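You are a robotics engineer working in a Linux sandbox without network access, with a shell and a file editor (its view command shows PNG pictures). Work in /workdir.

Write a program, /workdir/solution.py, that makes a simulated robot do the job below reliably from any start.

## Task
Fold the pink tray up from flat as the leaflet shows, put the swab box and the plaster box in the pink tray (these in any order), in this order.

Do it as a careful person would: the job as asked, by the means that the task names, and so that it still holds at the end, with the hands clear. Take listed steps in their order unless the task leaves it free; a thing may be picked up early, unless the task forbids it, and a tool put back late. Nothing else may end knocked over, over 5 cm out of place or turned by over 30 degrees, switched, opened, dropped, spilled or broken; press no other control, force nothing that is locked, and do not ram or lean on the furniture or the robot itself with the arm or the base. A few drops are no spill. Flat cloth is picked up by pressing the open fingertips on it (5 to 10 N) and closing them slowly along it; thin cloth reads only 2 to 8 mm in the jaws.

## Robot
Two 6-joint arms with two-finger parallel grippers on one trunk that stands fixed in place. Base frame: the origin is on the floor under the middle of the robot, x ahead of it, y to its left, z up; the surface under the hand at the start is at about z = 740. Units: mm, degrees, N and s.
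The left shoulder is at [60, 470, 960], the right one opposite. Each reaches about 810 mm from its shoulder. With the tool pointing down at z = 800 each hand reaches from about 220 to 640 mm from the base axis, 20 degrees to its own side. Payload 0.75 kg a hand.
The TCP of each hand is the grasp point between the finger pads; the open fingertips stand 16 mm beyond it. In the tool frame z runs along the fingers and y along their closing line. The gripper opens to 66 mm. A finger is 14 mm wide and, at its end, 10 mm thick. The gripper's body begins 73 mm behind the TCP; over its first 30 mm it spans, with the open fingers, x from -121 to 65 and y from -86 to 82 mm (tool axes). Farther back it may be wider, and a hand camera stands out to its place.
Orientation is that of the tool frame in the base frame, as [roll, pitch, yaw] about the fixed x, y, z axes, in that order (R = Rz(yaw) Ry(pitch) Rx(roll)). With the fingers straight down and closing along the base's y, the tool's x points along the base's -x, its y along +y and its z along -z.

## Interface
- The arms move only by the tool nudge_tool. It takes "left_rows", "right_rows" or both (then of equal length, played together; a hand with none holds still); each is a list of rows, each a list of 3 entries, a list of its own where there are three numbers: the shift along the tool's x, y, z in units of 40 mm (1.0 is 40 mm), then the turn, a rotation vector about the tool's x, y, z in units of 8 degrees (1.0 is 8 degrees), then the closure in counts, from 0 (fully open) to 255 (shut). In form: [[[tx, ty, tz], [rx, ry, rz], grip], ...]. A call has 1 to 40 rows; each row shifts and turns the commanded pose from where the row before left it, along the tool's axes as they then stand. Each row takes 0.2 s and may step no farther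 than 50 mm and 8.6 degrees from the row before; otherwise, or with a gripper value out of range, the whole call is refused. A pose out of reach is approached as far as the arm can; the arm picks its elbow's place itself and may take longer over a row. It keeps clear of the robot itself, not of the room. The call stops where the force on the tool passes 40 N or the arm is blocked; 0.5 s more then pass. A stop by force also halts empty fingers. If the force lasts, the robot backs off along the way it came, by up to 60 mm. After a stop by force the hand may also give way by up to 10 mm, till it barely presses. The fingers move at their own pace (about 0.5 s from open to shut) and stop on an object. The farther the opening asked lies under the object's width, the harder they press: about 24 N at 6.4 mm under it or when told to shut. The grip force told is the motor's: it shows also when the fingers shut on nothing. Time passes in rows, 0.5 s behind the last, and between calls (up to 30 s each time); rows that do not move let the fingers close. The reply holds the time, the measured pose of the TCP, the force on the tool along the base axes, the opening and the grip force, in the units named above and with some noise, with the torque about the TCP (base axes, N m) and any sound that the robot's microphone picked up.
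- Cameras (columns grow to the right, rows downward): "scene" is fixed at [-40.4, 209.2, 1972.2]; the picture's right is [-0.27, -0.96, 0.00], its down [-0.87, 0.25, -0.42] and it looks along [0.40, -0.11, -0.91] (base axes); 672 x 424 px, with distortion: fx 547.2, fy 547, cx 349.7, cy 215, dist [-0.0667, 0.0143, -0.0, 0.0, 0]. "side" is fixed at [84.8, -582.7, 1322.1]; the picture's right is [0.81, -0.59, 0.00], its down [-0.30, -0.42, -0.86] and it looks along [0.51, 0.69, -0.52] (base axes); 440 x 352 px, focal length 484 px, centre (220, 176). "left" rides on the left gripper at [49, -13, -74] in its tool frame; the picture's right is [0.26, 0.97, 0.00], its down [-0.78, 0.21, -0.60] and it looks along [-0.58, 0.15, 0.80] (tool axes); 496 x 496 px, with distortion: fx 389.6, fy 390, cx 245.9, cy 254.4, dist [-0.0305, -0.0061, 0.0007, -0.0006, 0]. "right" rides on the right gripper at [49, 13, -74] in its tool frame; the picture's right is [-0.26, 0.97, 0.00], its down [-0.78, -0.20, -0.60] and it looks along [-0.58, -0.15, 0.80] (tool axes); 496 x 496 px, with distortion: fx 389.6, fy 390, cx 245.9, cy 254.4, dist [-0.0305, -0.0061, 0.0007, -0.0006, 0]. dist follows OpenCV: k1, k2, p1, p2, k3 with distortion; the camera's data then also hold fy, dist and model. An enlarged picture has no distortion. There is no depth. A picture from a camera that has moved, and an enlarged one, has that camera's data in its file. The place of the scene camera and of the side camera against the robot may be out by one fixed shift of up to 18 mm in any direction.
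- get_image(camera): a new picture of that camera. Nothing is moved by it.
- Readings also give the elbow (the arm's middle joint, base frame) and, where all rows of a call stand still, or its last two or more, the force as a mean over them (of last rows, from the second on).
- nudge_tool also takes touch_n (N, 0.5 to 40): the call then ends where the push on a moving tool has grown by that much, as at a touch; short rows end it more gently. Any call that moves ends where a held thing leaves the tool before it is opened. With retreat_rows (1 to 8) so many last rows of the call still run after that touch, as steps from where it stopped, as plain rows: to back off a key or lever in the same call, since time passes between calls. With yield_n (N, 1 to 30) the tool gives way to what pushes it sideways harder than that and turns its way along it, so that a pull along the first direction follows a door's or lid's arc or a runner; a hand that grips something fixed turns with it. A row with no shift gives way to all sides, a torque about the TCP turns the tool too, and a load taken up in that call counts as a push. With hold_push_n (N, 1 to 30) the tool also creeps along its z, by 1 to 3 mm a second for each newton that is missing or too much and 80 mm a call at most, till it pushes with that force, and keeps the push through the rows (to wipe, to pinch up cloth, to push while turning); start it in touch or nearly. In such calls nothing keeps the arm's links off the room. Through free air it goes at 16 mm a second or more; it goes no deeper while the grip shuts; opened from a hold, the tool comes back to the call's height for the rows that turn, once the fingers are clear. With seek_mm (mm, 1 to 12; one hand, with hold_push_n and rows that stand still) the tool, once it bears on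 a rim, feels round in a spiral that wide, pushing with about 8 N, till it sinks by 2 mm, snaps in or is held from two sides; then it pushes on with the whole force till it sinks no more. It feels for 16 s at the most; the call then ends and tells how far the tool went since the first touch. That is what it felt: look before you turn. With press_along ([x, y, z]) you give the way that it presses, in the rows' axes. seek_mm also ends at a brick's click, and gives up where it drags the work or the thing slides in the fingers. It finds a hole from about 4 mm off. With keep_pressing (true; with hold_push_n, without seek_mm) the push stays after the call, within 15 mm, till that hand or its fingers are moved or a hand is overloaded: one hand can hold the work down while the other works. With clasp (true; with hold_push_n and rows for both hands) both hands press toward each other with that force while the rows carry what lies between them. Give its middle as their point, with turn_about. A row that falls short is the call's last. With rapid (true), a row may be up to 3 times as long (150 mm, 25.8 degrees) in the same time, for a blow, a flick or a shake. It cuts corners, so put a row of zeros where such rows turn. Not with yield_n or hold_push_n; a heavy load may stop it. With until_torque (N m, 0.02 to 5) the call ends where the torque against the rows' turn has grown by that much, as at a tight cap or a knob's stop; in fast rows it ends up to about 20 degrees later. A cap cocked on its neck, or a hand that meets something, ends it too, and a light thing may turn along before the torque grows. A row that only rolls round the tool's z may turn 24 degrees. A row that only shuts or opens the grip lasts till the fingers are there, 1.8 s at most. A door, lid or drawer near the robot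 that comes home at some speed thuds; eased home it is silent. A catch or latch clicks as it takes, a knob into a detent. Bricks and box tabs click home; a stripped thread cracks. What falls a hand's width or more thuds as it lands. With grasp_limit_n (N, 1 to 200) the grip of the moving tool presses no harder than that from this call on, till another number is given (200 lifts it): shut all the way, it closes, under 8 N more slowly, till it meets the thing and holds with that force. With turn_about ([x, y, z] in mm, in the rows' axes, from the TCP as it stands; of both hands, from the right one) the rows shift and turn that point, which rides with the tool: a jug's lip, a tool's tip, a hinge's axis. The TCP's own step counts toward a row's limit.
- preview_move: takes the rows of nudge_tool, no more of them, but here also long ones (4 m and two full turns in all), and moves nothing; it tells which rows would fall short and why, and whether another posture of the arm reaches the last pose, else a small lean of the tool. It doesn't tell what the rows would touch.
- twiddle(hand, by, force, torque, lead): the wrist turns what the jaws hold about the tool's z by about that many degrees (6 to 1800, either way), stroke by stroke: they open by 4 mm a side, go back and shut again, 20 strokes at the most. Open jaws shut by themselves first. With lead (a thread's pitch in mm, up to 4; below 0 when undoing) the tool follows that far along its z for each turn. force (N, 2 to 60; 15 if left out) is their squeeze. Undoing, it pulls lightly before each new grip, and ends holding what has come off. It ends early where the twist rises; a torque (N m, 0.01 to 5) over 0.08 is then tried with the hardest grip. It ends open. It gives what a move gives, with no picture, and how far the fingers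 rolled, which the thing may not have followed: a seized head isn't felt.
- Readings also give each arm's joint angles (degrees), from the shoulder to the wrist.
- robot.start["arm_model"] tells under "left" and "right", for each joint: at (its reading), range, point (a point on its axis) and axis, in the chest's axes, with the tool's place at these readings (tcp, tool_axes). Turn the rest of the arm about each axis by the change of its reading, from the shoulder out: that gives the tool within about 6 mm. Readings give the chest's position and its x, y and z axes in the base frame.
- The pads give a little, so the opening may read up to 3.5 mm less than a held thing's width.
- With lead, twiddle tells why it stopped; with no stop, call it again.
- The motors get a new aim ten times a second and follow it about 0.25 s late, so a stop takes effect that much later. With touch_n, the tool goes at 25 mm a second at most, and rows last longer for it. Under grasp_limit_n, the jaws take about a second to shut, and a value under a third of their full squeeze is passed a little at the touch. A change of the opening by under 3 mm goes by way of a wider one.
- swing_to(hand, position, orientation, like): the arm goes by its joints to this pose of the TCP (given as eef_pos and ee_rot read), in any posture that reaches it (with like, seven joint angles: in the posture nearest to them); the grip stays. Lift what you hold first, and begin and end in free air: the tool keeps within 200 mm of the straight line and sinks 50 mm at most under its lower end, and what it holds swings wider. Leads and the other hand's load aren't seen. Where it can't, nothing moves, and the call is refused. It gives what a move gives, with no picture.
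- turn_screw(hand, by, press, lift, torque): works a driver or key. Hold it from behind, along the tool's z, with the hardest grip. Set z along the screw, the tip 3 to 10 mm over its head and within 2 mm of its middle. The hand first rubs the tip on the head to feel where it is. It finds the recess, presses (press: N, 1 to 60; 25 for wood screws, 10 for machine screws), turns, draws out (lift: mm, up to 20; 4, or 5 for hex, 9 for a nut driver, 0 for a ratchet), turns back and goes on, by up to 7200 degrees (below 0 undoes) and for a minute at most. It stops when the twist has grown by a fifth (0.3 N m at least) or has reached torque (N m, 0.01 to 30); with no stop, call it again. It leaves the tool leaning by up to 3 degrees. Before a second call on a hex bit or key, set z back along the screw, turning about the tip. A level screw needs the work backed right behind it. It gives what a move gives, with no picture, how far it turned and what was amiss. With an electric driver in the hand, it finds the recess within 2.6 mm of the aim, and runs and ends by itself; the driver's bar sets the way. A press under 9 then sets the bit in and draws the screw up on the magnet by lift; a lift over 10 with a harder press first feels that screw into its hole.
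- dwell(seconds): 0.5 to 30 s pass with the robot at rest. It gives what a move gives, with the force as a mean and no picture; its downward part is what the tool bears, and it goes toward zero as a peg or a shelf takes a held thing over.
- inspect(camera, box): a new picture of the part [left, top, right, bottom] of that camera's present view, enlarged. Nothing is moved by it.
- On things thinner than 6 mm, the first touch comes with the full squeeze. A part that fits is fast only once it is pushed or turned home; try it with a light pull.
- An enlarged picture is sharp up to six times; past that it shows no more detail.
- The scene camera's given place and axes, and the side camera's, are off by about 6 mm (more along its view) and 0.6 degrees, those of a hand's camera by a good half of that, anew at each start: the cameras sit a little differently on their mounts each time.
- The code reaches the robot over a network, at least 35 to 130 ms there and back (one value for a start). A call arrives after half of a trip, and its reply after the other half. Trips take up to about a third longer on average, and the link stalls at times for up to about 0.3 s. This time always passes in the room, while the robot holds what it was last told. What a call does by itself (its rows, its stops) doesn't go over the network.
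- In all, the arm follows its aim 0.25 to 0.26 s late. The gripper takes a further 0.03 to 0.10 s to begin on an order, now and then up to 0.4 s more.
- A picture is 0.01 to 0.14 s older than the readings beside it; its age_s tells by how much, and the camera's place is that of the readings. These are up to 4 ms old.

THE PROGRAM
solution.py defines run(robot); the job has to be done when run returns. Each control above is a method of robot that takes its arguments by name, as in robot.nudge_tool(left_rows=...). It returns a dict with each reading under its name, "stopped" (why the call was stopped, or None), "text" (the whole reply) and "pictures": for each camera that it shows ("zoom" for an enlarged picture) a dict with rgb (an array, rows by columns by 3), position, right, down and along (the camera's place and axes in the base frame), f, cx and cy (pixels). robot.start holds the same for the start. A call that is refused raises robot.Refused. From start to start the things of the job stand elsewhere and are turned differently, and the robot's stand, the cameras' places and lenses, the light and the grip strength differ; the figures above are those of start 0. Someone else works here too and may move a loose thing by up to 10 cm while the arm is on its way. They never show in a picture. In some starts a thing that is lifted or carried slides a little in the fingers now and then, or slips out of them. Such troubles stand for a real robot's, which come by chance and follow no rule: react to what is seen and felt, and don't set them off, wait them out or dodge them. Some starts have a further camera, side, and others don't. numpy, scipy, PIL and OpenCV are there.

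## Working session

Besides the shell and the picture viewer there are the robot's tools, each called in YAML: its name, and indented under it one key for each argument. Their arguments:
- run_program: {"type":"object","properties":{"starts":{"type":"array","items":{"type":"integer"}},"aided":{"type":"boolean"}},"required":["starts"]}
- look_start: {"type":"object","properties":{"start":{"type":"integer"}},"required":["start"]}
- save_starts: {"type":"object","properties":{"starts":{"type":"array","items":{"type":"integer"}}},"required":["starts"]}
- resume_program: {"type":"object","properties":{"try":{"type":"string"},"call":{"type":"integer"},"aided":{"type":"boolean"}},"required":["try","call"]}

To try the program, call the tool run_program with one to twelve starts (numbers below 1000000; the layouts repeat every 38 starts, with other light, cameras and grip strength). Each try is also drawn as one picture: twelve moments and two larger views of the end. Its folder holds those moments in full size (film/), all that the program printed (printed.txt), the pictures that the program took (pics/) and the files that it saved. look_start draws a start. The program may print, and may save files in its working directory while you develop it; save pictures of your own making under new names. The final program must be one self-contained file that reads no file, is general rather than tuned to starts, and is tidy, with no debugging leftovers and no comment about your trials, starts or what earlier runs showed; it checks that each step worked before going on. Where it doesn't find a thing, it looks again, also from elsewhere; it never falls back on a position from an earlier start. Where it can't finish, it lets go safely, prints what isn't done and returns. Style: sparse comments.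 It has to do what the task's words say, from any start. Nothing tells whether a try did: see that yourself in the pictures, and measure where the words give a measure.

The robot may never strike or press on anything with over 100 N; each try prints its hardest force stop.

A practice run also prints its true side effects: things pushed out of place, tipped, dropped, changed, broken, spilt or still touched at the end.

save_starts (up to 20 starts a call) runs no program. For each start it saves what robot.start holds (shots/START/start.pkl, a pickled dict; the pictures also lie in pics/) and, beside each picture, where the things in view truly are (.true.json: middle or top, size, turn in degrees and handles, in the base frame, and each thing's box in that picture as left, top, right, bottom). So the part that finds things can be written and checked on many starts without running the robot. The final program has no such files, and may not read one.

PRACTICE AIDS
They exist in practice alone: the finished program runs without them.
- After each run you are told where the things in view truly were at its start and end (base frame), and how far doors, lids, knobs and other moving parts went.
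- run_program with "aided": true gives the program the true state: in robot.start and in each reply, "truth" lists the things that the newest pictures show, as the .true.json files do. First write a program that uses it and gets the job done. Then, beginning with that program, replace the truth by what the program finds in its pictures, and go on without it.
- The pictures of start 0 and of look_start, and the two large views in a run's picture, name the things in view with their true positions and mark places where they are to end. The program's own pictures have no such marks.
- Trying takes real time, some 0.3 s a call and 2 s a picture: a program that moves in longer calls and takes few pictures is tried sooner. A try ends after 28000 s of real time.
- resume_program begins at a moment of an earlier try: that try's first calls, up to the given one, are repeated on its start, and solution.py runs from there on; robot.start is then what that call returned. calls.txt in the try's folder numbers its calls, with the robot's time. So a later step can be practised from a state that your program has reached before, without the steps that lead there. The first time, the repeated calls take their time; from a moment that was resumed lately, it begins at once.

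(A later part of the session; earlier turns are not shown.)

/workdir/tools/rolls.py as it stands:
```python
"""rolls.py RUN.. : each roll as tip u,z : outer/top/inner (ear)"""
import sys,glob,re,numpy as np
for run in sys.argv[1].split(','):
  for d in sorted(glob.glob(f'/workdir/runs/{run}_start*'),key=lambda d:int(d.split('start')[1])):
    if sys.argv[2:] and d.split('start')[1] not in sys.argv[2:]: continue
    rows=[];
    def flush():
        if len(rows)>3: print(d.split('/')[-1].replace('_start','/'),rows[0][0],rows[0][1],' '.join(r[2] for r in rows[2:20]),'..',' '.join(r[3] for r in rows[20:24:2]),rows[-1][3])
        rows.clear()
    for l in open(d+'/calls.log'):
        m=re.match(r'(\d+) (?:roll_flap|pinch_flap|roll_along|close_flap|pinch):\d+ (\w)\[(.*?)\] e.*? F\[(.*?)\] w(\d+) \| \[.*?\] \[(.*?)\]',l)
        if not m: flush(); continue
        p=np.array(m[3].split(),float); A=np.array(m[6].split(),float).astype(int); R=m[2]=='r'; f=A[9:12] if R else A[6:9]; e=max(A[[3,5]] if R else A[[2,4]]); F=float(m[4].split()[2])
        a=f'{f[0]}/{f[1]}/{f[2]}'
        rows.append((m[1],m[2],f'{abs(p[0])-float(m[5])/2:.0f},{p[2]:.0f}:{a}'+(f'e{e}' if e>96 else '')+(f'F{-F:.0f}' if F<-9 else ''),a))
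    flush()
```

```bash
cd /workdir && python3 tools/rolls.py 057,058 | cut -c1-330
```

```text
057/2 259 r 145,62:33/47/11 112,68:61/50/10 83,63:85/48/9 74,63:92/56/10e106 66,52:94/64/24e118 66,48:93/60/39e111F16 64,41:92/32/82e104F16 72,21:91/64/86 72,8:89/62/97 88,6:90/66/114 88,6:90/66/114 88,5:90/66/114F17 86,6:90/62/115 52,14:60/36/67 51,83:51/36/67 ..  51/36/67
057/2 281 r 132,46:36/37/70 109,70:40/36/67 83,63:40/36/67 69,62:40/36/67 65,49:40/36/67 64,47:51/60/56e97F17 67,47:59/101/11e125F32 67,32:29/138/29e129 ..  29/138/29
057/2 313 r 142,62:29/134/30e128 112,66:29/134/30e128 82,63:29/134/30e128 70,63:29/133/30e128 64,49:29/133/30e128 66,37:29/133/30e128 69,29:29/133/30e128 69,20:24/134/31e122 70,11:19/143/38 90,7:9/143/38 90,7:7/143/38 90,6:0/147/34F13 86,6:0/147/34 52,15:13/143/37 54,81:14/143/37 ..  14/143/37
057/2 335 r 139,61:15/143/37 110,67:15/143/37 82,64:15/143/37 70,63:15/143/37 64,50:15/143/37 66,38:15/143/37 70,30:15/143/37 70,19:15/142/37 70,10:15/142/37 91,8:8/140/40 91,8:10/140/40 92,6:0/147/34F12 87,6:0/147/34 52,15:13/144/36 53,84:13/144/36 ..  13/144/36
057/2 357 r 140,59:14/144/36 112,67:14/144/36 82,64:14/144/36 69,63:14/144/36 64,49:14/144/36 66,38:14/144/36 70,28:14/144/36 71,18:14/144/36 73,10:13/144/36 92,8:10/141/40 92,8:10/141/40 92,6:0/147/34F16 89,6:0/147/34 56,13:10/145/35 56,83:13/144/35 ..  13/144/35
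057/2 379 r 141,60:13/144/35 110,68:13/144/35 83,63:13/144/35 70,62:13/144/35 64,48:13/144/35 66,37:13/144/35 71,30:13/144/35 71,18:13/144/35 72,10:13/144/36 92,8:8/142/39 92,8:8/142/39 92,6:0/147/34F14 89,6:0/147/34 54,14:11/145/35 54,84:13/145/35 ..  13/145/35
057/2 401 r 139,59:13/144/35 111,69:13/144/35 82,63:13/144/35 71,62:13/144/35 65,48:13/144/35 67,36:13/144/35 71,29:13/144/35 70,19:13/144/35 73,9:9/144/36 92,7:4/144/36 92,7:4/144/36 91,6:0/147/34F14 87,6:0/147/34 54,15:12/144/36 53,83:13/144/36 ..  13/144/36
057/2 423 r 138,59:13/144/36 110,68:13/144/36 82,63:13/144/36 71,63:13/144/36 64,48:13/144/36 66,38:13/144/36 70,29:13/144/36 70,19:13/144/36 72,9:12/144/36 90,7:4/142/39 90,7:6/142/39 92,6:0/147/34F16 88,6:0/147/34 54,14:12/144/36 54,83:13/144/36 ..  13/144/36
057/2 445 r 138,58:13/144/36 110,69:13/144/36 83,64:13/144/36 71,62:13/144/36 64,48:13/144/36 66,37:13/144/36 70,29:13/144/36 71,18:13/144/36 72,9:12/144/36 90,7:4/145/36 90,7:5/145/36 90,6:0/147/34F14 86,6:0/147/34 53,15:12/145/35 53,83:13/145/35 ..  13/145/35
057/2 467 r 138,57:13/145/35 111,68:13/145/35 83,63:13/145/35 70,62:13/145/35 64,48:13/145/35 65,38:13/145/35 71,30:13/145/35 71,18:13/145/35 72,9:13/145/35 90,8:8/143/37 92,8:8/143/37 92,6:0/147/34F15 89,6:0/147/34 53,13:11/144/36 54,85:13/144/36 ..  13/144/36
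057/2 489 r 137,56:13/144/36 110,70:13/144/36 84,63:13/144/36 70,62:13/144/36 64,49:13/144/36 66,37:13/144/36 70,29:13/144/36 70,20:13/144/36 72,9:12/144/36 92,7:2/146/35 92,7:2/146/35 92,5:0/147/34F16 88,6:0/147/34 53,15:12/144/36 53,83:13/144/36 ..  13/144/36
057/2 511 r 139,56:13/144/36 111,68:13/144/36 83,63:13/144/36 69,62:13/144/36 62,51:13/144/36 66,38:13/144/36 70,28:13/144/36 72,20:13/144/36 72,9:13/144/36 90,8:8/142/38 90,8:8/142/38 92,6:0/147/34F16 88,6:0/147/34 53,15:12/144/36 54,82:13/144/36 ..  13/144/36
057/3 204 r 144,60:27/55/11 111,65:53/64/10 84,64:78/59/8 70,64:90/60/9 66,52:91/75/17 66,43:91/77/35e100 67,33:88/95/36 70,23:90/103/44 71,8:90/103/56 87,9:90/77/104 87,9:90/78/103 87,7:90/88/92F11 87,5:90/87/92 52,13:89/87/92 53,74:89/87/92 ..  89/87/92
057/3 238 l 145,62:28/49/12 113,67:53/56/12 84,62:76/58/11 72,64:86/62/11 63,49:91/84/11 64,40:91/83/34e98 67,31:88/93/42 66,20:89/99/48 72,11:89/100/59 86,10:90/72/108 87,11:90/72/108 86,9:90/87/93F11 86,7:89/88/93 49,16:89/88/93 50,81:89/88/93 ..  89/88/93
057/4 280 r 145,61:30/50/11 113,66:55/57/11 85,63:80/54/10 71,63:91/59/11 67,51:92/72/20e100 66,40:90/93/25 68,31:89/101/33 68,23:91/103/40 70,8:90/103/55 88,8:90/73/108 87,8:90/73/108 88,7:90/82/98F13 86,7:89/82/97 52,13:89/82/97 52,77:89/82/97 ..  89/82/97
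057/4 320 l 145,62:31/49/13 112,66:58/54/11 83,63:83/49/9 72,63:91/58/11 66,50:91/83/11 65,41:91/84/28e99 68,30:89/99/33 71,21:90/102/45 72,9:90/103/55 89,8:90/73/108 89,8:90/72/108 89,6:90/88/93F13 87,6:89/88/93 52,13:89/88/93 52,80:89/88/93 ..  89/88/93
057/9 214 r 145,62:31/54/10 114,68:57/55/10 84,64:81/55/9 72,63:91/59/10 65,51:93/65/26e112 65,42:92/48/65e102 70,31:90/68/69 72,19:90/72/79 75,9:89/70/89 91,8:90/73/107 90,7:90/73/107F12 90,6:90/74/106F12 89,6:90/70/108 54,12:60/42/62 53,83:51/42/62 ..  51/42/62
057/9 236 r 134,47:39/42/63 110,69:39/42/62 82,64:39/42/62 69,62:39/42/62 64,49:39/42/62 66,46:50/68/50e100F17 70,45:54/127/-17e122F37 72,45:51/118/-3e132 ..  51/118/-3
057/9 294 r 140,57:48/68/7 111,68:51/68/7 82,64:67/74/8 70,63:66/82/14 61,52:73/72/33e101 62,48:79/80/27e104F16 64,49:92/77/17e101F37 64,50:92/75/18e105 ..  92/75/18
057/9 314 r 142,56:51/68/7 111,68:51/68/7 83,64:67/73/7 70,63:69/81/13 61,52:75/70/36e99 64,47:74/68/46e99F17 68,30:88/93/45 70,20:89/97/54 70,10:89/100/58 87,9:90/73/107 87,9:90/73/107 86,8:90/89/92F12 86,8:89/89/92 52,12:89/89/92 50,82:89/89/92 ..  89/89/92
057/9 348 l 144,63:28/51/11 111,65:50/64/10 84,65:75/60/8 70,63:85/67/10 66,50:86/88/10 65,44:91/84/25e101 67,31:88/97/39 66,23:90/98/46 70,9:90/102/56 85,9:90/74/106 85,9:90/74/106 86,8:90/88/92F11 86,5:90/88/92 50,13:89/88/92 52,73:89/88/92 ..  89/88/92
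057/22 206 r 146,61:28/52/11 112,64:52/63/11 85,64:80/54/8 71,64:90/60/10 65,52:92/65/28e103 66,39:89/80/41 67,32:88/86/45 70,21:90/97/52 70,10:90/101/55 87,8:90/72/108 87,8:90/72/108 87,8:90/83/98F11 86,7:89/83/96 51,12:89/83/96 52,75:89/83/96 ..  89/83/96
057/22 246 l 146,61:28/53/12 112,65:54/61/12 85,63:79/56/10 70,63:90/60/10 63,49:90/83/11 64,40:91/80/33e98 66,31:90/100/29 71,23:90/101/44 72,13:90/101/55 88,11:90/81/99 88,13:90/81/99 90,11:90/87/94 86,10:89/88/93 53,17:89/88/93 53,81:89/88/93 ..  89/88/93
057/30 210 r 145,60:26/54/13 114,63:47/67/12 86,64:74/60/9 69,64:87/64/10 64,52:91/66/26e97 66,39:90/80/40 68,31:88/91/44 71,19:89/98/54 69,10:89/100/56 86,9:90/72/108 86,9:90/72/108 86,8:90/88/93F16 85,7:89/87/93 52,12:89/87/93 50,77:89/87/93 ..  89/87/93
057/30 244 l 144,61:32/50/11 111,67:59/53/10 83,64:84/48/8 72,63:91/58/10 64,49:91/85/9e98 65,41:91/81/32e98 69,31:89/99/32 70,18:90/100/49 73,10:90/100/58 88,9:90/73/107 88,9:90/73/107 88,8:90/79/101F14 88,8:90/81/99 52,16:89/81/98 52,80:89/81/98 ..  89/81/98
058/2 245 r 145,62:27/52/14 111,68:55/57/13 83,66:80/51/11 69,64:90/56/13 63,49:92/59/36e103 62,37:91/62/58 66,29:88/67/69 69,16:89/63/89 74,7:89/61/100 88,7:90/62/118 88,7:90/61/119 88,6:90/61/119F14 85,6:90/58/119 88,12:90/58/122 88,11:90/57/122 88,10:90/58/122F17 85,10:90/56/120 88,12:90/57/123 .. 90/57/123 90/57/120 51/34/73
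058/2 284 r 142,62:34/26/44 110,69:56/28/48 82,65:64/32/56 69,62:30/25/44 60,48:24/36/68 64,43:33/66/60e104F16 68,27:24/86/73e105 68,16:15/88/84 72,9:7/90/92 94,9:5/88/93 93,10:8/89/92 88,7:0/84/99 ..  0/84/99
058/2 309 r 140,62:17/49/46 110,68:17/49/46 80,66:17/49/46 69,63:17/49/46 59,47:16/52/51 64,35:23/70/71 68,27:22/77/80e99 67,16:12/84/88 70,10:6/84/96 92,9:3/82/98 92,10:7/83/97 94,6:0/88/96F15 90,7:0/85/98 91,13:11/82/94 91,12:10/82/95 92,8:2/83/99F12 87,8:1/83/99 91,13:9/82/94 .. 9/81/94 0/83/100 20/49/51
058/2 340 r 140,63:20/49/51 110,69:20/49/51 80,65:20/49/51 69,62:20/49/51 60,47:20/52/55 65,35:24/68/74 68,27:23/76/82e99 69,16:17/83/92 72,8:8/85/98 92,12:8/80/97 90,12:11/80/97 94,6:0/88/96F14 89,6:0/85/98 90,13:11/83/94 90,13:11/82/94 96,6:0/84/99F16 92,7:0/82/101 90,12:11/81/97 .. 11/82/97 0/84/100 11/74/101
058/2 371 r 138,60:15/49/52 110,70:15/49/52 80,65:15/49/52 67,62:15/49/52 60,47:15/52/56 64,36:22/66/74 68,28:23/74/83e99 68,15:12/82/91 72,9:6/82/100 92,11:6/80/99 90,11:9/80/98 86,7:0/84/99 ..  0/84/99
058/2 404 r 143,61:24/32/42 111,67:44/37/47 80,65:23/28/37 69,62:24/30/39 62,48:19/42/56 64,36:25/62/78 70,27:22/71/87e98 70,17:14/79/94 72,9:1/79/101 92,8:1/76/105 92,9:1/75/105 93,6:0/75/108F14 90,7:0/71/112 91,12:7/68/107 92,11:6/69/109 93,6:0/65/118F17 88,6:0/63/120 92,12:9/64/113 .. 9/64/112 0/59/123 15/36/72
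058/2 435 r 142,62:15/36/72 110,69:15/36/72 80,66:15/36/72 68,62:15/36/72 62,47:15/36/72 66,35:20/49/91 67,28:23/56/100 68,17:17/63/110 74,8:3/63/119 94,9:5/62/119 92,10:6/62/118 94,6:0/64/118F16 92,7:0/62/120 92,12:8/62/114 92,13:9/62/114 96,6:0/58/124F12 89,6:0/56/126 91,12:11/60/117 .. 11/60/115 0/58/125 17/36/73
058/2 466 r 140,62:17/36/73 110,69:17/36/73 80,65:17/36/73 67,63:17/36/73 62,48:17/36/73 64,37:21/48/90 69,27:23/56/101 69,16:12/62/110 72,8:4/63/120 92,11:6/61/117 92,11:9/62/117 94,6:0/66/117F13 90,7:0/64/119 90,12:8/63/113 90,12:9/63/113 94,6:0/60/122 87,6:0/58/125F10 92,11:8/59/119 .. 9/59/119 0/56/126 16/36/73
058/2 497 r 139,62:16/36/73 111,68:16/36/73 80,66:16/36/73 67,62:16/36/73 62,48:16/36/73 64,36:21/49/92 69,28:22/55/101 68,16:13/62/109 70,10:6/63/117 92,11:6/61/117 92,11:9/61/117 94,6:0/67/116F14 90,6:0/64/118 90,12:11/64/113 90,12:11/64/113 93,6:0/64/119F16 88,6:0/61/121F10 90,11:10/63/116 .. 10/63/116 0/62/120 17/36/73
058/2 528 r 140,61:17/36/73 111,68:17/36/73 79,66:17/36/73 67,64:17/36/73 62,48:17/36/73 64,36:22/49/92 68,26:23/57/102 69,17:18/63/110 72,9:8/65/117 92,10:5/62/118 92,10:7/62/117 96,6:0/65/118F14 91,6:0/63/120 92,12:10/62/114 92,12:10/62/114 95,6:0/59/123F14 89,6:0/58/125F10 91,13:10/60/116 .. 10/60/116 0/57/126 17/36/74
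058/2 559 r 140,61:17/36/74 110,69:17/36/74 80,65:17/36/74 67,63:17/36/74 60,47:17/36/74 64,36:21/49/92 68,27:23/56/101 68,17:17/62/111 72,9:6/62/119 90,11:6/60/118 90,11:10/61/118 94,6:0/65/118F12 90,7:0/63/120 90,10:10/64/115 88,10:11/65/115 84,7:0/63/119 ..  0/63/119
058/3 205 r 144,62:27/54/11 112,67:53/59/10 83,65:77/58/9 70,63:86/64/10 64,50:91/78/15e99 66,40:89/91/25 66,30:89/101/33 69,19:89/101/50 71,8:89/101/58 87,8:90/75/106 87,8:90/75/106 87,7:90/88/93F14 85,5:89/87/93 48,15:89/87/93 51,79:89/87/92 ..  89/87/92
058/3 252 l 145,62:28/52/12 112,68:55/56/11 84,65:80/52/10 71,62:89/60/11 66,49:91/82/12 66,39:88/92/27 70,31:88/92/42 70,19:90/91/58 72,9:89/93/66 88,10:90/72/108 88,10:90/72/108 89,8:90/87/94F11 87,8:89/86/93 48,19:89/86/93 50,82:89/86/93 ..  89/86/93
058/11 210 r 145,61:30/53/10 114,63:52/64/10 85,64:80/55/7 73,62:90/61/9 68,50:92/75/16e101 68,41:91/78/38e97 70,31:88/96/37 71,25:90/102/42 72,8:90/102/56 90,10:90/72/108 89,9:90/72/108 89,6:90/88/93F16 88,4:90/88/93 53,10:89/88/93 53,76:89/88/93 ..  89/88/93
058/11 246 l 144,62:30/53/11 111,68:57/56/11 81,65:85/47/8 71,63:91/58/10 65,48:91/83/11 66,40:91/87/27 68,31:88/95/36 70,20:90/95/53 78,9:90/92/72F15 88,10:90/72/109 88,10:90/72/109F11 88,8:90/88/93F17 87,6:89/88/93 51,12:89/88/93 50,83:89/88/93 ..  89/88/93
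058/15 234 r 144,62:29/49/15 109,66:56/59/13 84,65:78/54/11 72,61:85/64/13 64,50:92/69/22e100 66,39:91/73/45 70,29:88/84/55 70,20:89/92/57 70,11:90/96/60 88,11:90/71/109 88,11:90/71/109 88,10:90/84/97F13 87,9:89/83/96 88,11:90/82/98 88,11:90/82/99 88,8:90/89/91F16 87,5:89/88/92 54,13:89/88/92 .. 89/88/92 89/88/92
058/15 273 l 144,62:24/51/16 110,67:50/62/14 81,65:75/58/13 68,65:86/60/13 62,47:88/84/15 64,39:89/82/35 64,29:88/95/39 70,18:89/95/57 72,10:89/95/65 87,11:90/72/108 87,11:90/72/108 87,9:90/88/92F15 86,6:89/87/92 51,14:89/87/92 52,73:89/87/92 ..  89/87/92
058/28 349 r 145,61:30/57/12 112,69:62/53/8 84,64:85/51/7 72,61:92/60/9e105 65,50:94/66/23e116 65,46:93/51/50e108F13 66,40:92/29/85e103F17 72,16:91/53/98 74,11:89/57/98 89,9:90/63/117 89,9:90/63/117 89,9:90/63/117F15 89,9:90/58/117 94,10:90/59/121 92,9:90/58/121 93,8:90/59/121F16 92,8:90/56/119 92,10:90/58/121 .. 90/58/122 90/55
058/28 388 r 142,62:31/26/41 112,66:53/29/48 83,63:68/33/53 71,62:66/37/62 64,51:70/39/71e97 58,43:83/34/79e110 68,29:88/47/91 70,18:89/51/101 72,9:89/50/108 89,8:90/54/125 88,8:90/54/125 89,8:90/56/124F16 87,8:90/52/126 90,12:91/53/127 90,12:90/53/126 89,12:90/56/124F15 86,12:90/51/125 88,12:90/53/126 .. 90/54/126 90/52/126 51/
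058/31 189 r 145,60:27/55/11 113,63:49/67/10 84,65:78/57/7 70,62:88/63/9 64,49:91/77/15e98 66,38:91/94/25 68,30:89/101/33 70,17:89/101/50 70,9:90/104/54 87,9:90/72/108 87,8:90/72/108 87,7:90/84/97F14 87,4:89/86/94 88,7:90/85/96 88,6:90/85/96 88,6:90/88/92F17 86,6:90/88/92 51,13:89/88/92 .. 89/88/92 89/88/92
058/31 229 l 144,63:30/54/10 112,67:55/59/10 82,64:82/52/8 71,64:91/57/9 64,48:91/85/9 66,39:90/84/32 68,31:88/96/33 71,20:90/96/52 74,10:89/98/62 89,10:90/72/108 89,10:90/72/108 89,9:90/87/94F15 88,9:89/86/93 89,12:90/86/94 89,12:90/86/94 89,11:90/89/92F19 87,11:89/89/92 50,20:89/89/92 .. 89/89/92 89/89/92
```

```bash
cd /workdir && grep -nE '^(16[0-9]|170|23[7-9]|24[0-9]|25[0-6]|30[0-5]) ' runs/060_start29/calls.log | cut -c1-200; echo; grep -E '^(9[1-8]|149|15[0-8]|20[3-8]) ' runs/060_start10/calls.log | cut -c1-200
```

```text
106:161 hold:863 r[31 41 6] e[-1 6 2] F[4 -3 -19] w0 | [388 47 -94] [32 0 -0 0 0 0 0 0 0 0 1 0]
107:162 lift_edge:875 l[-31 -117 79] e[-3 0 -3] F[3 1 0] w0 | [388 47 -94] [32 0 -0 0 0 0 0 0 0 0 1 0]
108:163 lift_edge:879 l[-28 -112 9] e[-0 3 -2] F[2 3 -2] w0 | [388 47 -94] [32 0 -0 0 0 0 0 0 0 0 1 0]
109:164 lift_edge:885 l[-29 -111 9] e[-1 -2 -2] F[1 5 -3] w0 r[31 41 6] e[-1 6 2] F[5 -6 -16] w0 | [388 47 -94] [32 0 -0 0 0 0 0 0 0 0 1 0]
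110:165 lift_edge:892 l[-30 -71 32] e[-2 -3 -3] F[4 5 -2] w0 | [388 47 -94] [90 0 -0 0 0 0 0 0 0 0 1 0]
111:167 move:294 r[33 40 6] e[1 5 2] F[4 -7 -16] w0 | [395 44 -95] [150 1 -38 -38 1 0 0 -0 0 1 1 0]
112:167 fold_wall:926 l[-27 -39 17] e[-0 -0 0] F[1 1 -4] w0 | [395 44 -95] [150 1 -38 -38 1 0 0 -0 0 1 1 0]
113:168 let_go:801 l[-32 -41 83] e[-4 -2 -7] F[0 0 4] w0 | [394 44 -95] [82 1 -20 -20 1 0 0 -0 0 1 1 0]
114:169 let_go:801 r[36 36 81] e[3 -3 -9] F[0 -0 2] w0 | [393 44 -95] [82 1 -20 -20 1 0 0 -0 0 1 1 0]
115:170 park:595 l[-339 -129 171] e[2 -2 1] F[-1 -3 0] w0 r[455 -87 171] e[-3 -1 1] F[0 -3 0] w0 | [393 44 -96] [82 1 -20 -20 1 0 0 -0 0 1 1 0]
164:238 hold:863 r[30 -30 6] e[-2 5 2] F[5 -3 -16] w0 | [399 49 -95] [82 30 -20 -20 1 0 0 -0 0 1 1 0]
165:239 lift_edge:875 l[-30 119 81] e[-2 0 -2] F[4 6 -0] w0 | [399 49 -94] [82 30 -20 -20 1 0 0 -0 0 1 1 0]
166:240 lift_edge:879 l[-27 120 14] e[2 3 0] F[-1 -2 -1] w0 | [399 49 -94] [82 30 -20 -20 1 0 0 -0 0 1 1 0]
167:241 lift_edge:885 l[-27 109 6] e[2 -1 -8] F[-5 -10 1] w0 r[31 -30 6] e[-1 5 2] F[3 5 -16] w0 | [399 49 -94] [82 32 -20 -20 1 0 0 -0 0 1 0 0]
168:242 lift_edge:892 l[-27 72 28] e[1 1 -6] F[-6 -7 1] w0 | [399 49 -94] [82 88 -20 -20 1 0 0 -0 0 1 0 0]
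169:243 fold_wall:926 l[-27 41 17] e[1 4 13] F[6 7 -18] w0 | [399 49 -94] [82 149 -20 -20 -24 -24 0 -0 0 0 0 0]
170:244 fold_wall:930 l[-26 88 83] e[1 3 8] F[-2 -4 0] w0 | [399 49 -94] [82 79 -20 -20 -13 -13 0 -0 0 0 0 0]
171:246 from_hand:617 l[-337 -148 172] e[0 -3 2] F[-0 -0 1] w0 r[188 5 146] e[2 0 -2] F[4 -3 2] w66 | [399 48 -94] [82 79 -20 -20 -13 -13 0 -0 0 0 0 0]
172:248 park:595 r[457 -90 171] e[-3 0 1] F[1 -3 1] w66 | [399 48 -94] [82 79 -20 -20 -13 -13 0 -0 0 0 0 0]
173:250 hold:863 r[31 -30 6] e[-1 5 2] F[-1 -0 -17] w0 | [401 51 -94] [82 79 -20 -20 -13 -13 0 -0 0 0 0 0]
174:251 lift_edge:875 l[-30 86 81] e[-2 -3 -1] F[4 5 0] w0 | [401 51 -94] [82 79 -20 -20 -13 -13 0 -0 0 0 0 0]
175:252 lift_edge:879 l[-26 88 32] e[2 2 -2] F[-0 -1 -0] w0 | [401 51 -94] [82 79 -20 -20 -13 -13 0 -0 0 0 0 0]
176:253 lift_edge:885 l[-29 79 22] e[-1 -1 -12] F[-5 -7 2] w0 r[31 -30 6] e[-1 5 2] F[1 7 -16] w0 | [401 51 -94] [82 83 -20 -20 -13 -13 0 -0 0 0 0 0]
177:254 lift_edge:892 l[-28 67 27] e[-0 2 -7] F[-5 -7 2] w0 | [401 51 -94] [82 101 -20 -20 -13 -13 0 -0 0 0 0 0]
178:255 fold_wall:926 l[-26 42 14] e[1 5 16] F[7 7 -20] w0 | [401 50 -94] [82 156 -20 -20 -46 -46 0 -0 0 0 0 0]
179:256 fold_wall:930 l[-27 87 83] e[-0 1 8] F[2 3 2] w0 | [401 51 -94] [82 87 -20 -20 -33 -33 0 -0 0 0 0 0]
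217:301 hold:863 r[39 4 6] e[0 4 2] F[0 -0 -23] w0 | [404 50 -94] [78 80 89 86 92 89 0 0 0 0 0 0]
218:302 straighten:966 l[-50 69 29] e[-2 5 -5] F[-4 -9 1] w0 | [404 50 -94] [78 92 89 86 92 89 0 0 0 0 0 0]
219:303 straighten:969 l[-50 89 68] e[-3 -2 -7] F[1 0 1] w0 | [404 50 -94] [78 88 89 86 92 89 0 0 0 0 0 0]
220:304 straighten:966 l[-47 -67 32] e[0 -6 -1] F[3 8 -1] w0 | [404 49 -94] [92 88 89 86 92 89 0 0 0 0 0 0]
221:305 straighten:969 l[-49 -87 75] e[-2 1 -0] F[-0 -0 3] w0 | [404 49 -94] [83 88 89 86 92 89 0 0 0 0 0 0]

92 hold:863 r[31 38 6] e[-1 3 2] F[4 -4 -18] w0 | [390 88 -93] [30 0 0 0 0 0 0 0 0 0 1 0]
93 lift_edge:875 l[-28 -116 81] e[-0 3 -2] F[3 2 0] w0 | [390 88 -93] [30 0 0 0 0 0 0 0 0 0 1 0]
94 lift_edge:879 l[-28 -116 7] e[0 0 -2] F[1 2 -2] w0 | [390 88 -93] [30 0 0 0 0 0 0 0 0 0 1 0]
95 lift_edge:885 l[-29 -111 8] e[-1 -1 -1] F[4 4 -2] w0 r[31 38 6] e[-1 3 2] F[1 -5 -15] w0 | [390 88 -93] [30 0 0 0 0 0 0 0 0 0 1 0]
96 lift_edge:892 l[-29 -71 32] e[-1 -3 -2] F[2 4 -2] w0 | [390 88 -93] [91 0 0 0 0 0 0 0 0 0 1 0]
97 fold_wall:926 l[-29 -38 13] e[-1 -1 4] F[5 7 -20] w0 | [390 87 -94] [161 0 -62 -62 0 0 0 0 0 0 1 0]
98 fold_wall:930 l[-28 -81 74] e[1 2 -1] F[-1 0 3] w0 | [390 87 -94] [83 0 -34 -34 0 0 0 0 0 0 1 0]
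150 hold:863 r[33 -31 6] e[0 4 2] F[1 0 -17] w0 | [391 92 -92] [83 28 -33 -34 0 1 0 -0 -0 0 1 0]
151 lift_edge:875 l[-30 123 82] e[-2 1 -1] F[3 5 0] w0 | [391 92 -92] [83 28 -33 -34 0 1 0 -0 -0 0 1 0]
152 lift_edge:879 l[-27 123 7] e[1 3 0] F[-2 -1 -1] w0 | [391 92 -92] [83 28 -33 -34 0 1 0 -0 -0 0 1 0]
153 lift_edge:885 l[-28 116 4] e[0 2 -3] F[-4 -8 -1] w0 r[32 -31 6] e[0 4 2] F[1 4 -17] w0 | [391 92 -92] [83 28 -33 -34 0 1 0 -0 -0 0 1 0]
154 lift_edge:890 l[-28 104 17] e[0 2 -5] F[-4 -7 0] w0 | [391 92 -92] [83 50 -33 -34 0 1 0 -0 -0 0 1 0]
155 lift_edge:890 l[-29 72 29] e[-0 1 -6] F[-4 -7 4] w0 | [391 92 -92] [83 93 -33 -34 0 1 0 -0 -0 0 1 0]
156 lift_edge:892 l[-28 72 29] e[-0 1 -5] F[-3 -6 4] w0 | [391 92 -92] [83 94 -33 -34 0 1 0 -0 -0 0 1 0]
157 fold_wall:926 l[-29 42 17] e[-2 5 14] F[9 7 -20] w0 | [391 92 -91] [83 152 -33 -34 -32 -32 0 -0 -0 0 1 0]
158 fold_wall:930 l[-28 86 75] e[-1 1 -0] F[-1 -1 2] w0 | [391 92 -91] [83 81 -33 -34 -23 -23 0 -0 -0 0 1 0]
204 hold:863 r[41 3 6] e[2 3 2] F[2 -2 -24] w0 | [393 99 -91] [79 76 90 88 91 88 0 0 0 0 1 0]
205 straighten:966 l[-48 70 30] e[-1 6 -3] F[-3 -9 2] w0 | [393 99 -91] [79 92 90 88 91 88 0 0 0 0 1 0]
206 straighten:969 l[-48 89 68] e[-0 -2 -7] F[-0 1 2] w0 | [393 99 -91] [79 81 90 88 91 88 0 0 0 0 1 0]
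207 straighten:966 l[-48 -66 31] e[-1 -5 -3] F[3 8 -2] w0 | [393 99 -91] [92 81 90 88 91 88 0 0 0 0 1 0]
208 straighten:969 l[-48 -86 74] e[-1 2 -1] F[1 1 2] w0 | [393 99 -91] [84 81 90 88 91 88 0 0 0 0 1 0]
```

```bash
cd /workdir && cat runs/060_start29/log.txt | cut -c1-220 | head -90; ls runs/060_start29; ls runs/060_start29/film | head -20
```

```text
    see [407 117 -108] d[6.4 7.9 0.8] true[0 0 -0 0 0 0 -0 -0 -0 0 0 0]  m0.99 
    see [408 118 -108] d[7.0 9.2 0.6] true[-0 0 -0 -0 0 0 -0 -0 -0 0 0 0]  m0.99 
  cal left 3 off[0.6 -0.1 0.3 -0.4 -0.7 1.6] sag[-0.00 -0.02 0.05 -0.05] bp[1.5 7.7 0.4] mp[1.7 -4.3 -0.2]
    see [408 118 -108] d[6.9 9.2 0.6] true[-0 0 -0 -0 0 0 -0 -0 -0 0 0 0]  m0.99 
  cal right 3 off[1.0 0.2 -0.7 -4.6 0.4 -0.1] sag[-0.00 -0.00 0.07 0.23] bp[4.0 10.7 0.7] mp[1.7 -0.2 -1.1]
    boxes [567 30 -12 54 86 36] m0.96 d[2 1 0] z758 t0 [524 293 4 54 86 36] m0.98 d[0 2 4] z760 t2
bench [385 44 -90] left shift [2 2 -10]
23-45 t75 drag [385 44 -90]  
    see [392 57 -95] d[8.2 8.9 0.8] true[0 0 0 0 0 0 0 -0 -0 -0 1 0]  m0.99 
    see [392 57 -95] d[8.1 8.9 0.9] true[0 0 0 0 0 0 0 -0 -0 -0 1 0]  m0.99 
    boxes [567 30 -12 54 86 36] m0.96 d[1 1 0] z758 t0 [477 258 3 54 86 36] m0.96 d[0 1 6] z759 t2
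    hover d[-1.0 2.2 -1.6] m0.71
51-64 t113 slide_box plaster box left  [497 258 3 54 86 36] 1  
    see [393 58 -95] d[8.2 9.0 0.7] true[0 0 0 0 0 0 0 -0 0 0 1 0]  m1.00 
    boxes [567 30 -12 54 86 36] m0.96 d[1 1 0] z758 t0 [494 262 -1 54 86 36] m0.97 d[-2 1 2] z758 t0
69-80 t139 drag [385 44 -90]  
    see [387 46 -90] d[7.8 9.4 0.6] true[0 0 0 0 0 0 0 0 0 -0 1 0]  m0.99 
    boxes [567 30 -12 54 86 36] m0.96 d[1 1 0] z758 t0 [494 262 -1 54 86 36] m0.99 d[-2 0 2] z758 t0
    see [387 46 -90] d[7.8 9.0 0.6] true[0 0 0 0 0 0 0 0 0 -0 1 0]  m1.00 
  cal left 10 off[1.0 0.1 -0.3 -0.6 -0.6 2.0] sag[0.01 0.08 0.25 0.24] bp[-0.0 6.9 2.1] mp[1.2 -4.0 0.4]
    see [387 46 -90] d[7.8 9.0 0.7] true[0 0 0 0 0 0 0 0 0 -0 1 0]  m1.00 
  cal right 10 off[2.2 0.7 -0.4 -4.7 0.1 1.0] sag[-0.03 0.01 0.03 0.10] bp[14.5 5.9 2.5] mp[2.0 1.9 -3.2]
119-127 t253 lift_wall left -1 12  FW^14
    see [390 48 -93] d[8.1 8.3 1.0] true[9 0 0 0 0 0 0 0 0 0 1 0]  m1.00 
131-138 t290 lift_wall left -1 10  FW^68
    see [393 52 -93] d[7.8 8.9 0.6] true[32 0 0 0 0 0 0 0 0 0 1 0]  m1.00 
    hover d[-1.0 2.4 0.1] m0.92
142-155 t327 slide_box plaster box left  [514 262 -1 54 86 36] 1  
    see [395 53 -93] d[8.5 8.5 0.7] true[32 0 -0 0 0 0 0 0 0 0 1 0]  m1.00 
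    boxes [567 30 -12 54 86 36] m0.96 d[1 2 0] z758 t0 [511 262 -1 54 86 36] m0.99 d[-2 2 1] z758 t0
  TEXT 166 stopped in row 13 (left hand): the force on the tool passed its limit at 44 N (the readings are from after the stop); the commanded pose is now the measured one stopped in row 13 (left hand): the force on the 
fold_wall: a move was cut short (stopped in row 13 (left hand): the force on the tool passed its limit at 44 N (the readings are from after the stop); the commanded pose is now the measured one)
160-170 t377 fold_wall left -1 168 FAILED FW^150 LFE^-0 RFE^0
    see [401 52 -94] d[7.9 8.4 1.2] true[82 1 -20 -20 1 0 0 -0 0 1 1 0]  m0.98 
    boxes [567 30 -12 54 86 36] m0.96 d[1 2 0] z758 t0 [511 262 -1 54 86 36] m0.99 d[-2 2 1] z758 t0
177-185 t415 lift_wall left 1 4  
    see [403 52 -94] d[7.3 8.4 1.0] true[82 0 -20 -20 1 0 0 -0 0 0 1 0]  m0.98 
    hover d[-1.0 2.9 0.8] m0.91
189-202 t448 slide_box plaster box left  [531 262 -1 54 86 36] 0  
    see [404 53 -95] d[8.0 9.1 0.6] true[82 0 -20 -20 1 0 0 -0 0 0 1 0]  m0.98 
    boxes [565 26 -7 54 86 36] m0.95 d[0 1 1] z758 t0 [530 262 -0 54 86 36] m0.99 d[-2 1 2] z758 t0
    hover d[-1.0 2.8 0.2] m0.95
207-220 t481 slide_box swab box left  [585 36 -7 54 86 36] 0  
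    see [404 53 -95] d[8.0 9.1 0.6] true[82 0 -20 -20 1 0 0 -0 0 0 1 0]  m0.99 
    boxes [584 38 -7 54 86 36] m0.96 d[1 1 1] z758 t0 [530 262 -0 54 86 36] m0.99 d[-2 1 2] z758 t0
225-233 t520 lift_wall left 1 6  BW^64
    see [406 53 -94] d[10.4 8.1 0.6] true[82 30 -20 -20 1 0 0 -0 0 1 1 0] 1:+4 2:-4 m0.98 
237-244 t562 fold_wall left 1 178  BW^149 LBE^1 RBE^0
    see [407 57 -93] d[7.5 9.2 0.9] true[82 79 -20 -20 -13 -13 0 -0 0 0 0 0]  m0.98 
249-256 t604 fold_wall left 1 187  BW^156 LBE^-13 RBE^-13
    see [409 58 -93] d[7.9 8.9 0.9] true[82 87 -20 -20 -33 -33 0 -0 0 0 0 0]  m0.98 
261-269 t656 fold_ear right 1 170  RBE^167
    see [410 57 -93] d[8.3 9.2 0.4] true[82 84 -20 -20 -33 89 0 -0 0 -0 0 0]  m0.98 
271-278 t694 fold_ear right -1 170  RFE^161
    see [410 56 -93] d[8.3 9.5 0.9] true[79 84 -20 86 -33 89 0 -0 0 -0 0 0]  m0.98 
280-288 t737 fold_ear left 1 170  BW^91 LBE^172
    see [409 56 -93] d[8.1 9.5 0.9] true[82 77 -20 86 92 89 1 -0 0 0 0 0]  m0.98 
290-298 t778 fold_ear left -1 170  LFE^165
    see [410 55 -93] d[8.6 9.0 0.9] true[78 80 90 86 92 93 0 0 0 0 0 0] 3:-5 5:-6 m0.99 
300-305 t813 straighten left  FW^92 BW^92
    see [412 57 -94] d[8.0 8.9 0.6] true[83 88 89 86 92 89 0 0 0 0 0 0]  m0.98 
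307-315 t852 lift_flap left 9  LOW^26 LWT^33 LIW^20
    see [414 59 -93] d[8.4 9.3 0.8] true[83 88 89 86 92 89 6 11 6 0 0 0]  m0.98 
    FLAP 325 [52 33 11] true [57 54 18] d[4.6 2.8]
  TEXT 336 stopped in row 4 (left hand): the force on the tool passed its limit at 40 N (the readings are from after the stop); the commanded pose is now the measured one stopped in row 4 (left hand): the force on the to
roll_flap: a move was cut short (stopped in row 4 (left hand): the force on the tool passed its limit at 40 N (the readings are from after the stop); the commanded pose is now the measured one)
319-340 t925 roll_flap left  FAILED LFE^133 LBE^134 LOW^91 LWT^101 LIW^44
    see [417 62 -94] d[8.3 8.7 0.8] true[83 88 90 86 92 89 48 53 21 0 0 0] 7:+10 8:-8 m0.97 
    boxes [584 38 -7 54 86 36] m0.96 d[0 1 1] z758 t0 [530 262 0 54 86 36] m0.99 d[-2 2 2] z758 t0
    FLAP 353 [52 33 11] true [54 54 21] d[4.9 3.0]
  TEXT 365 stopped in row 3 (left hand): the force on the tool passed its limit at 50 N (the readings are from after the stop); the commanded pose is now the measured one stopped in row 3 (left hand): the force on the to
roll_flap: a move was cut short (stopped in row 3 (left hand): the force on the tool passed its limit at 50 N (the readings are from after the stop); the commanded pose is now the measured one)
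347-369 t997 roll_flap left  FAILED LFE^124 LBE^123 LOW^75 LWT^91 LIW^58
    see [420 62 -95] d[7.3 8.7 1.0] true[83 88 90 86 92 89 47 53 27 0 0 0] 7:+11 8:-10 m0.97 
    boxes [584 38 -7 54 86 36] m0.96 d[1 1 1] z758 t0 [530 262 -0 54 86 36] m0.99 d[-1 1 2] z758 t0
    FLAP 382 [47 36 11] true [48 53 27] d[4.0 3.0]
  TEXT 394 stopped in row 4 (left hand): the force on the tool passed its limit at 50 N (the readings are from after the stop); the commanded pose is now the measured one stopped in row 4 (left hand): the force on the to
roll_flap: a move was cut short (stopped in row 4 (left hand): the force on the tool passed its limit at 50 N (the readings are from after the stop); the commanded pose is now the measured one)
376-398 t1072 roll_flap left  FAILED LFE^130 LBE^132 LOW^67 LWT^128 LIW^62
    see [426 60 -98] d[10.3 12.1 1.1] true[82 84 90 85 92 89 38 69 4 0 0 0] 3:-6 5:-7 7:-10 8:+11 m0.96 
    boxes [584 38 -7 54 86 36] m0.96 d[-2 -2 1] z758 t0 [530 262 -0 54 86 36] m0.99 d[-4 -2 2] z758 t0
    FLAP 411 [51 33 11] true [47 70 4] d[5.2 1.5]
  TEXT 423 stopped in row 4 (left hand): the force on the tool passed its limit at 43 N (the readings are from after the stop); the commanded pose is now the measured one stopped in row 4 (left hand): the force on the to
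roll_flap: a move was cut short (stopped in row 4 (left hand): the force on the tool passed its limit at 43 N (the readings are from after the stop); the commanded pose is now the measured one)
405-427 t1145 roll_flap left  FAILED LFE^100 LBE^115 LOW^92 LWT^87 LIW^37
    see [424 54 -98] d[7.9 9.1 0.5] true[83 86 89 85 92 89 51 69 12 0 0 0] 8:+5 m0.98 
    boxes [584 38 -7 54 86 36] m0.96 d[1 1 1] z758 t0 [530 262 0 54 86 36] m0.99 d[-2 1 2] z758 t0
    FLAP 440 [47 34 11] true [49 69 12] d[2.8 0.6]
  TEXT 452 stopped in row 3 (left hand): the force on the tool passed its limit at 49 N (the readings are from after the stop); the commanded pose is now the measured one stopped in row 3 (left hand): the force on the to
roll_flap: a move was cut short (stopped in row 3 (left hand): the force on the tool passed its limit at 49 N (the readings are from after the stop); the commanded pose is now the measured one)
calls.log
calls.txt
film
film.png
log.txt
pics
printed.txt
solution.py
00_0s.png
01_51s.png
02_128s.png
03_201s.png
04_334s.png
05_576s.png
06_722s.png
07_991s.png
08_1152s.png
09_1267s.png
10_1623s.png
11_1798s.png
```

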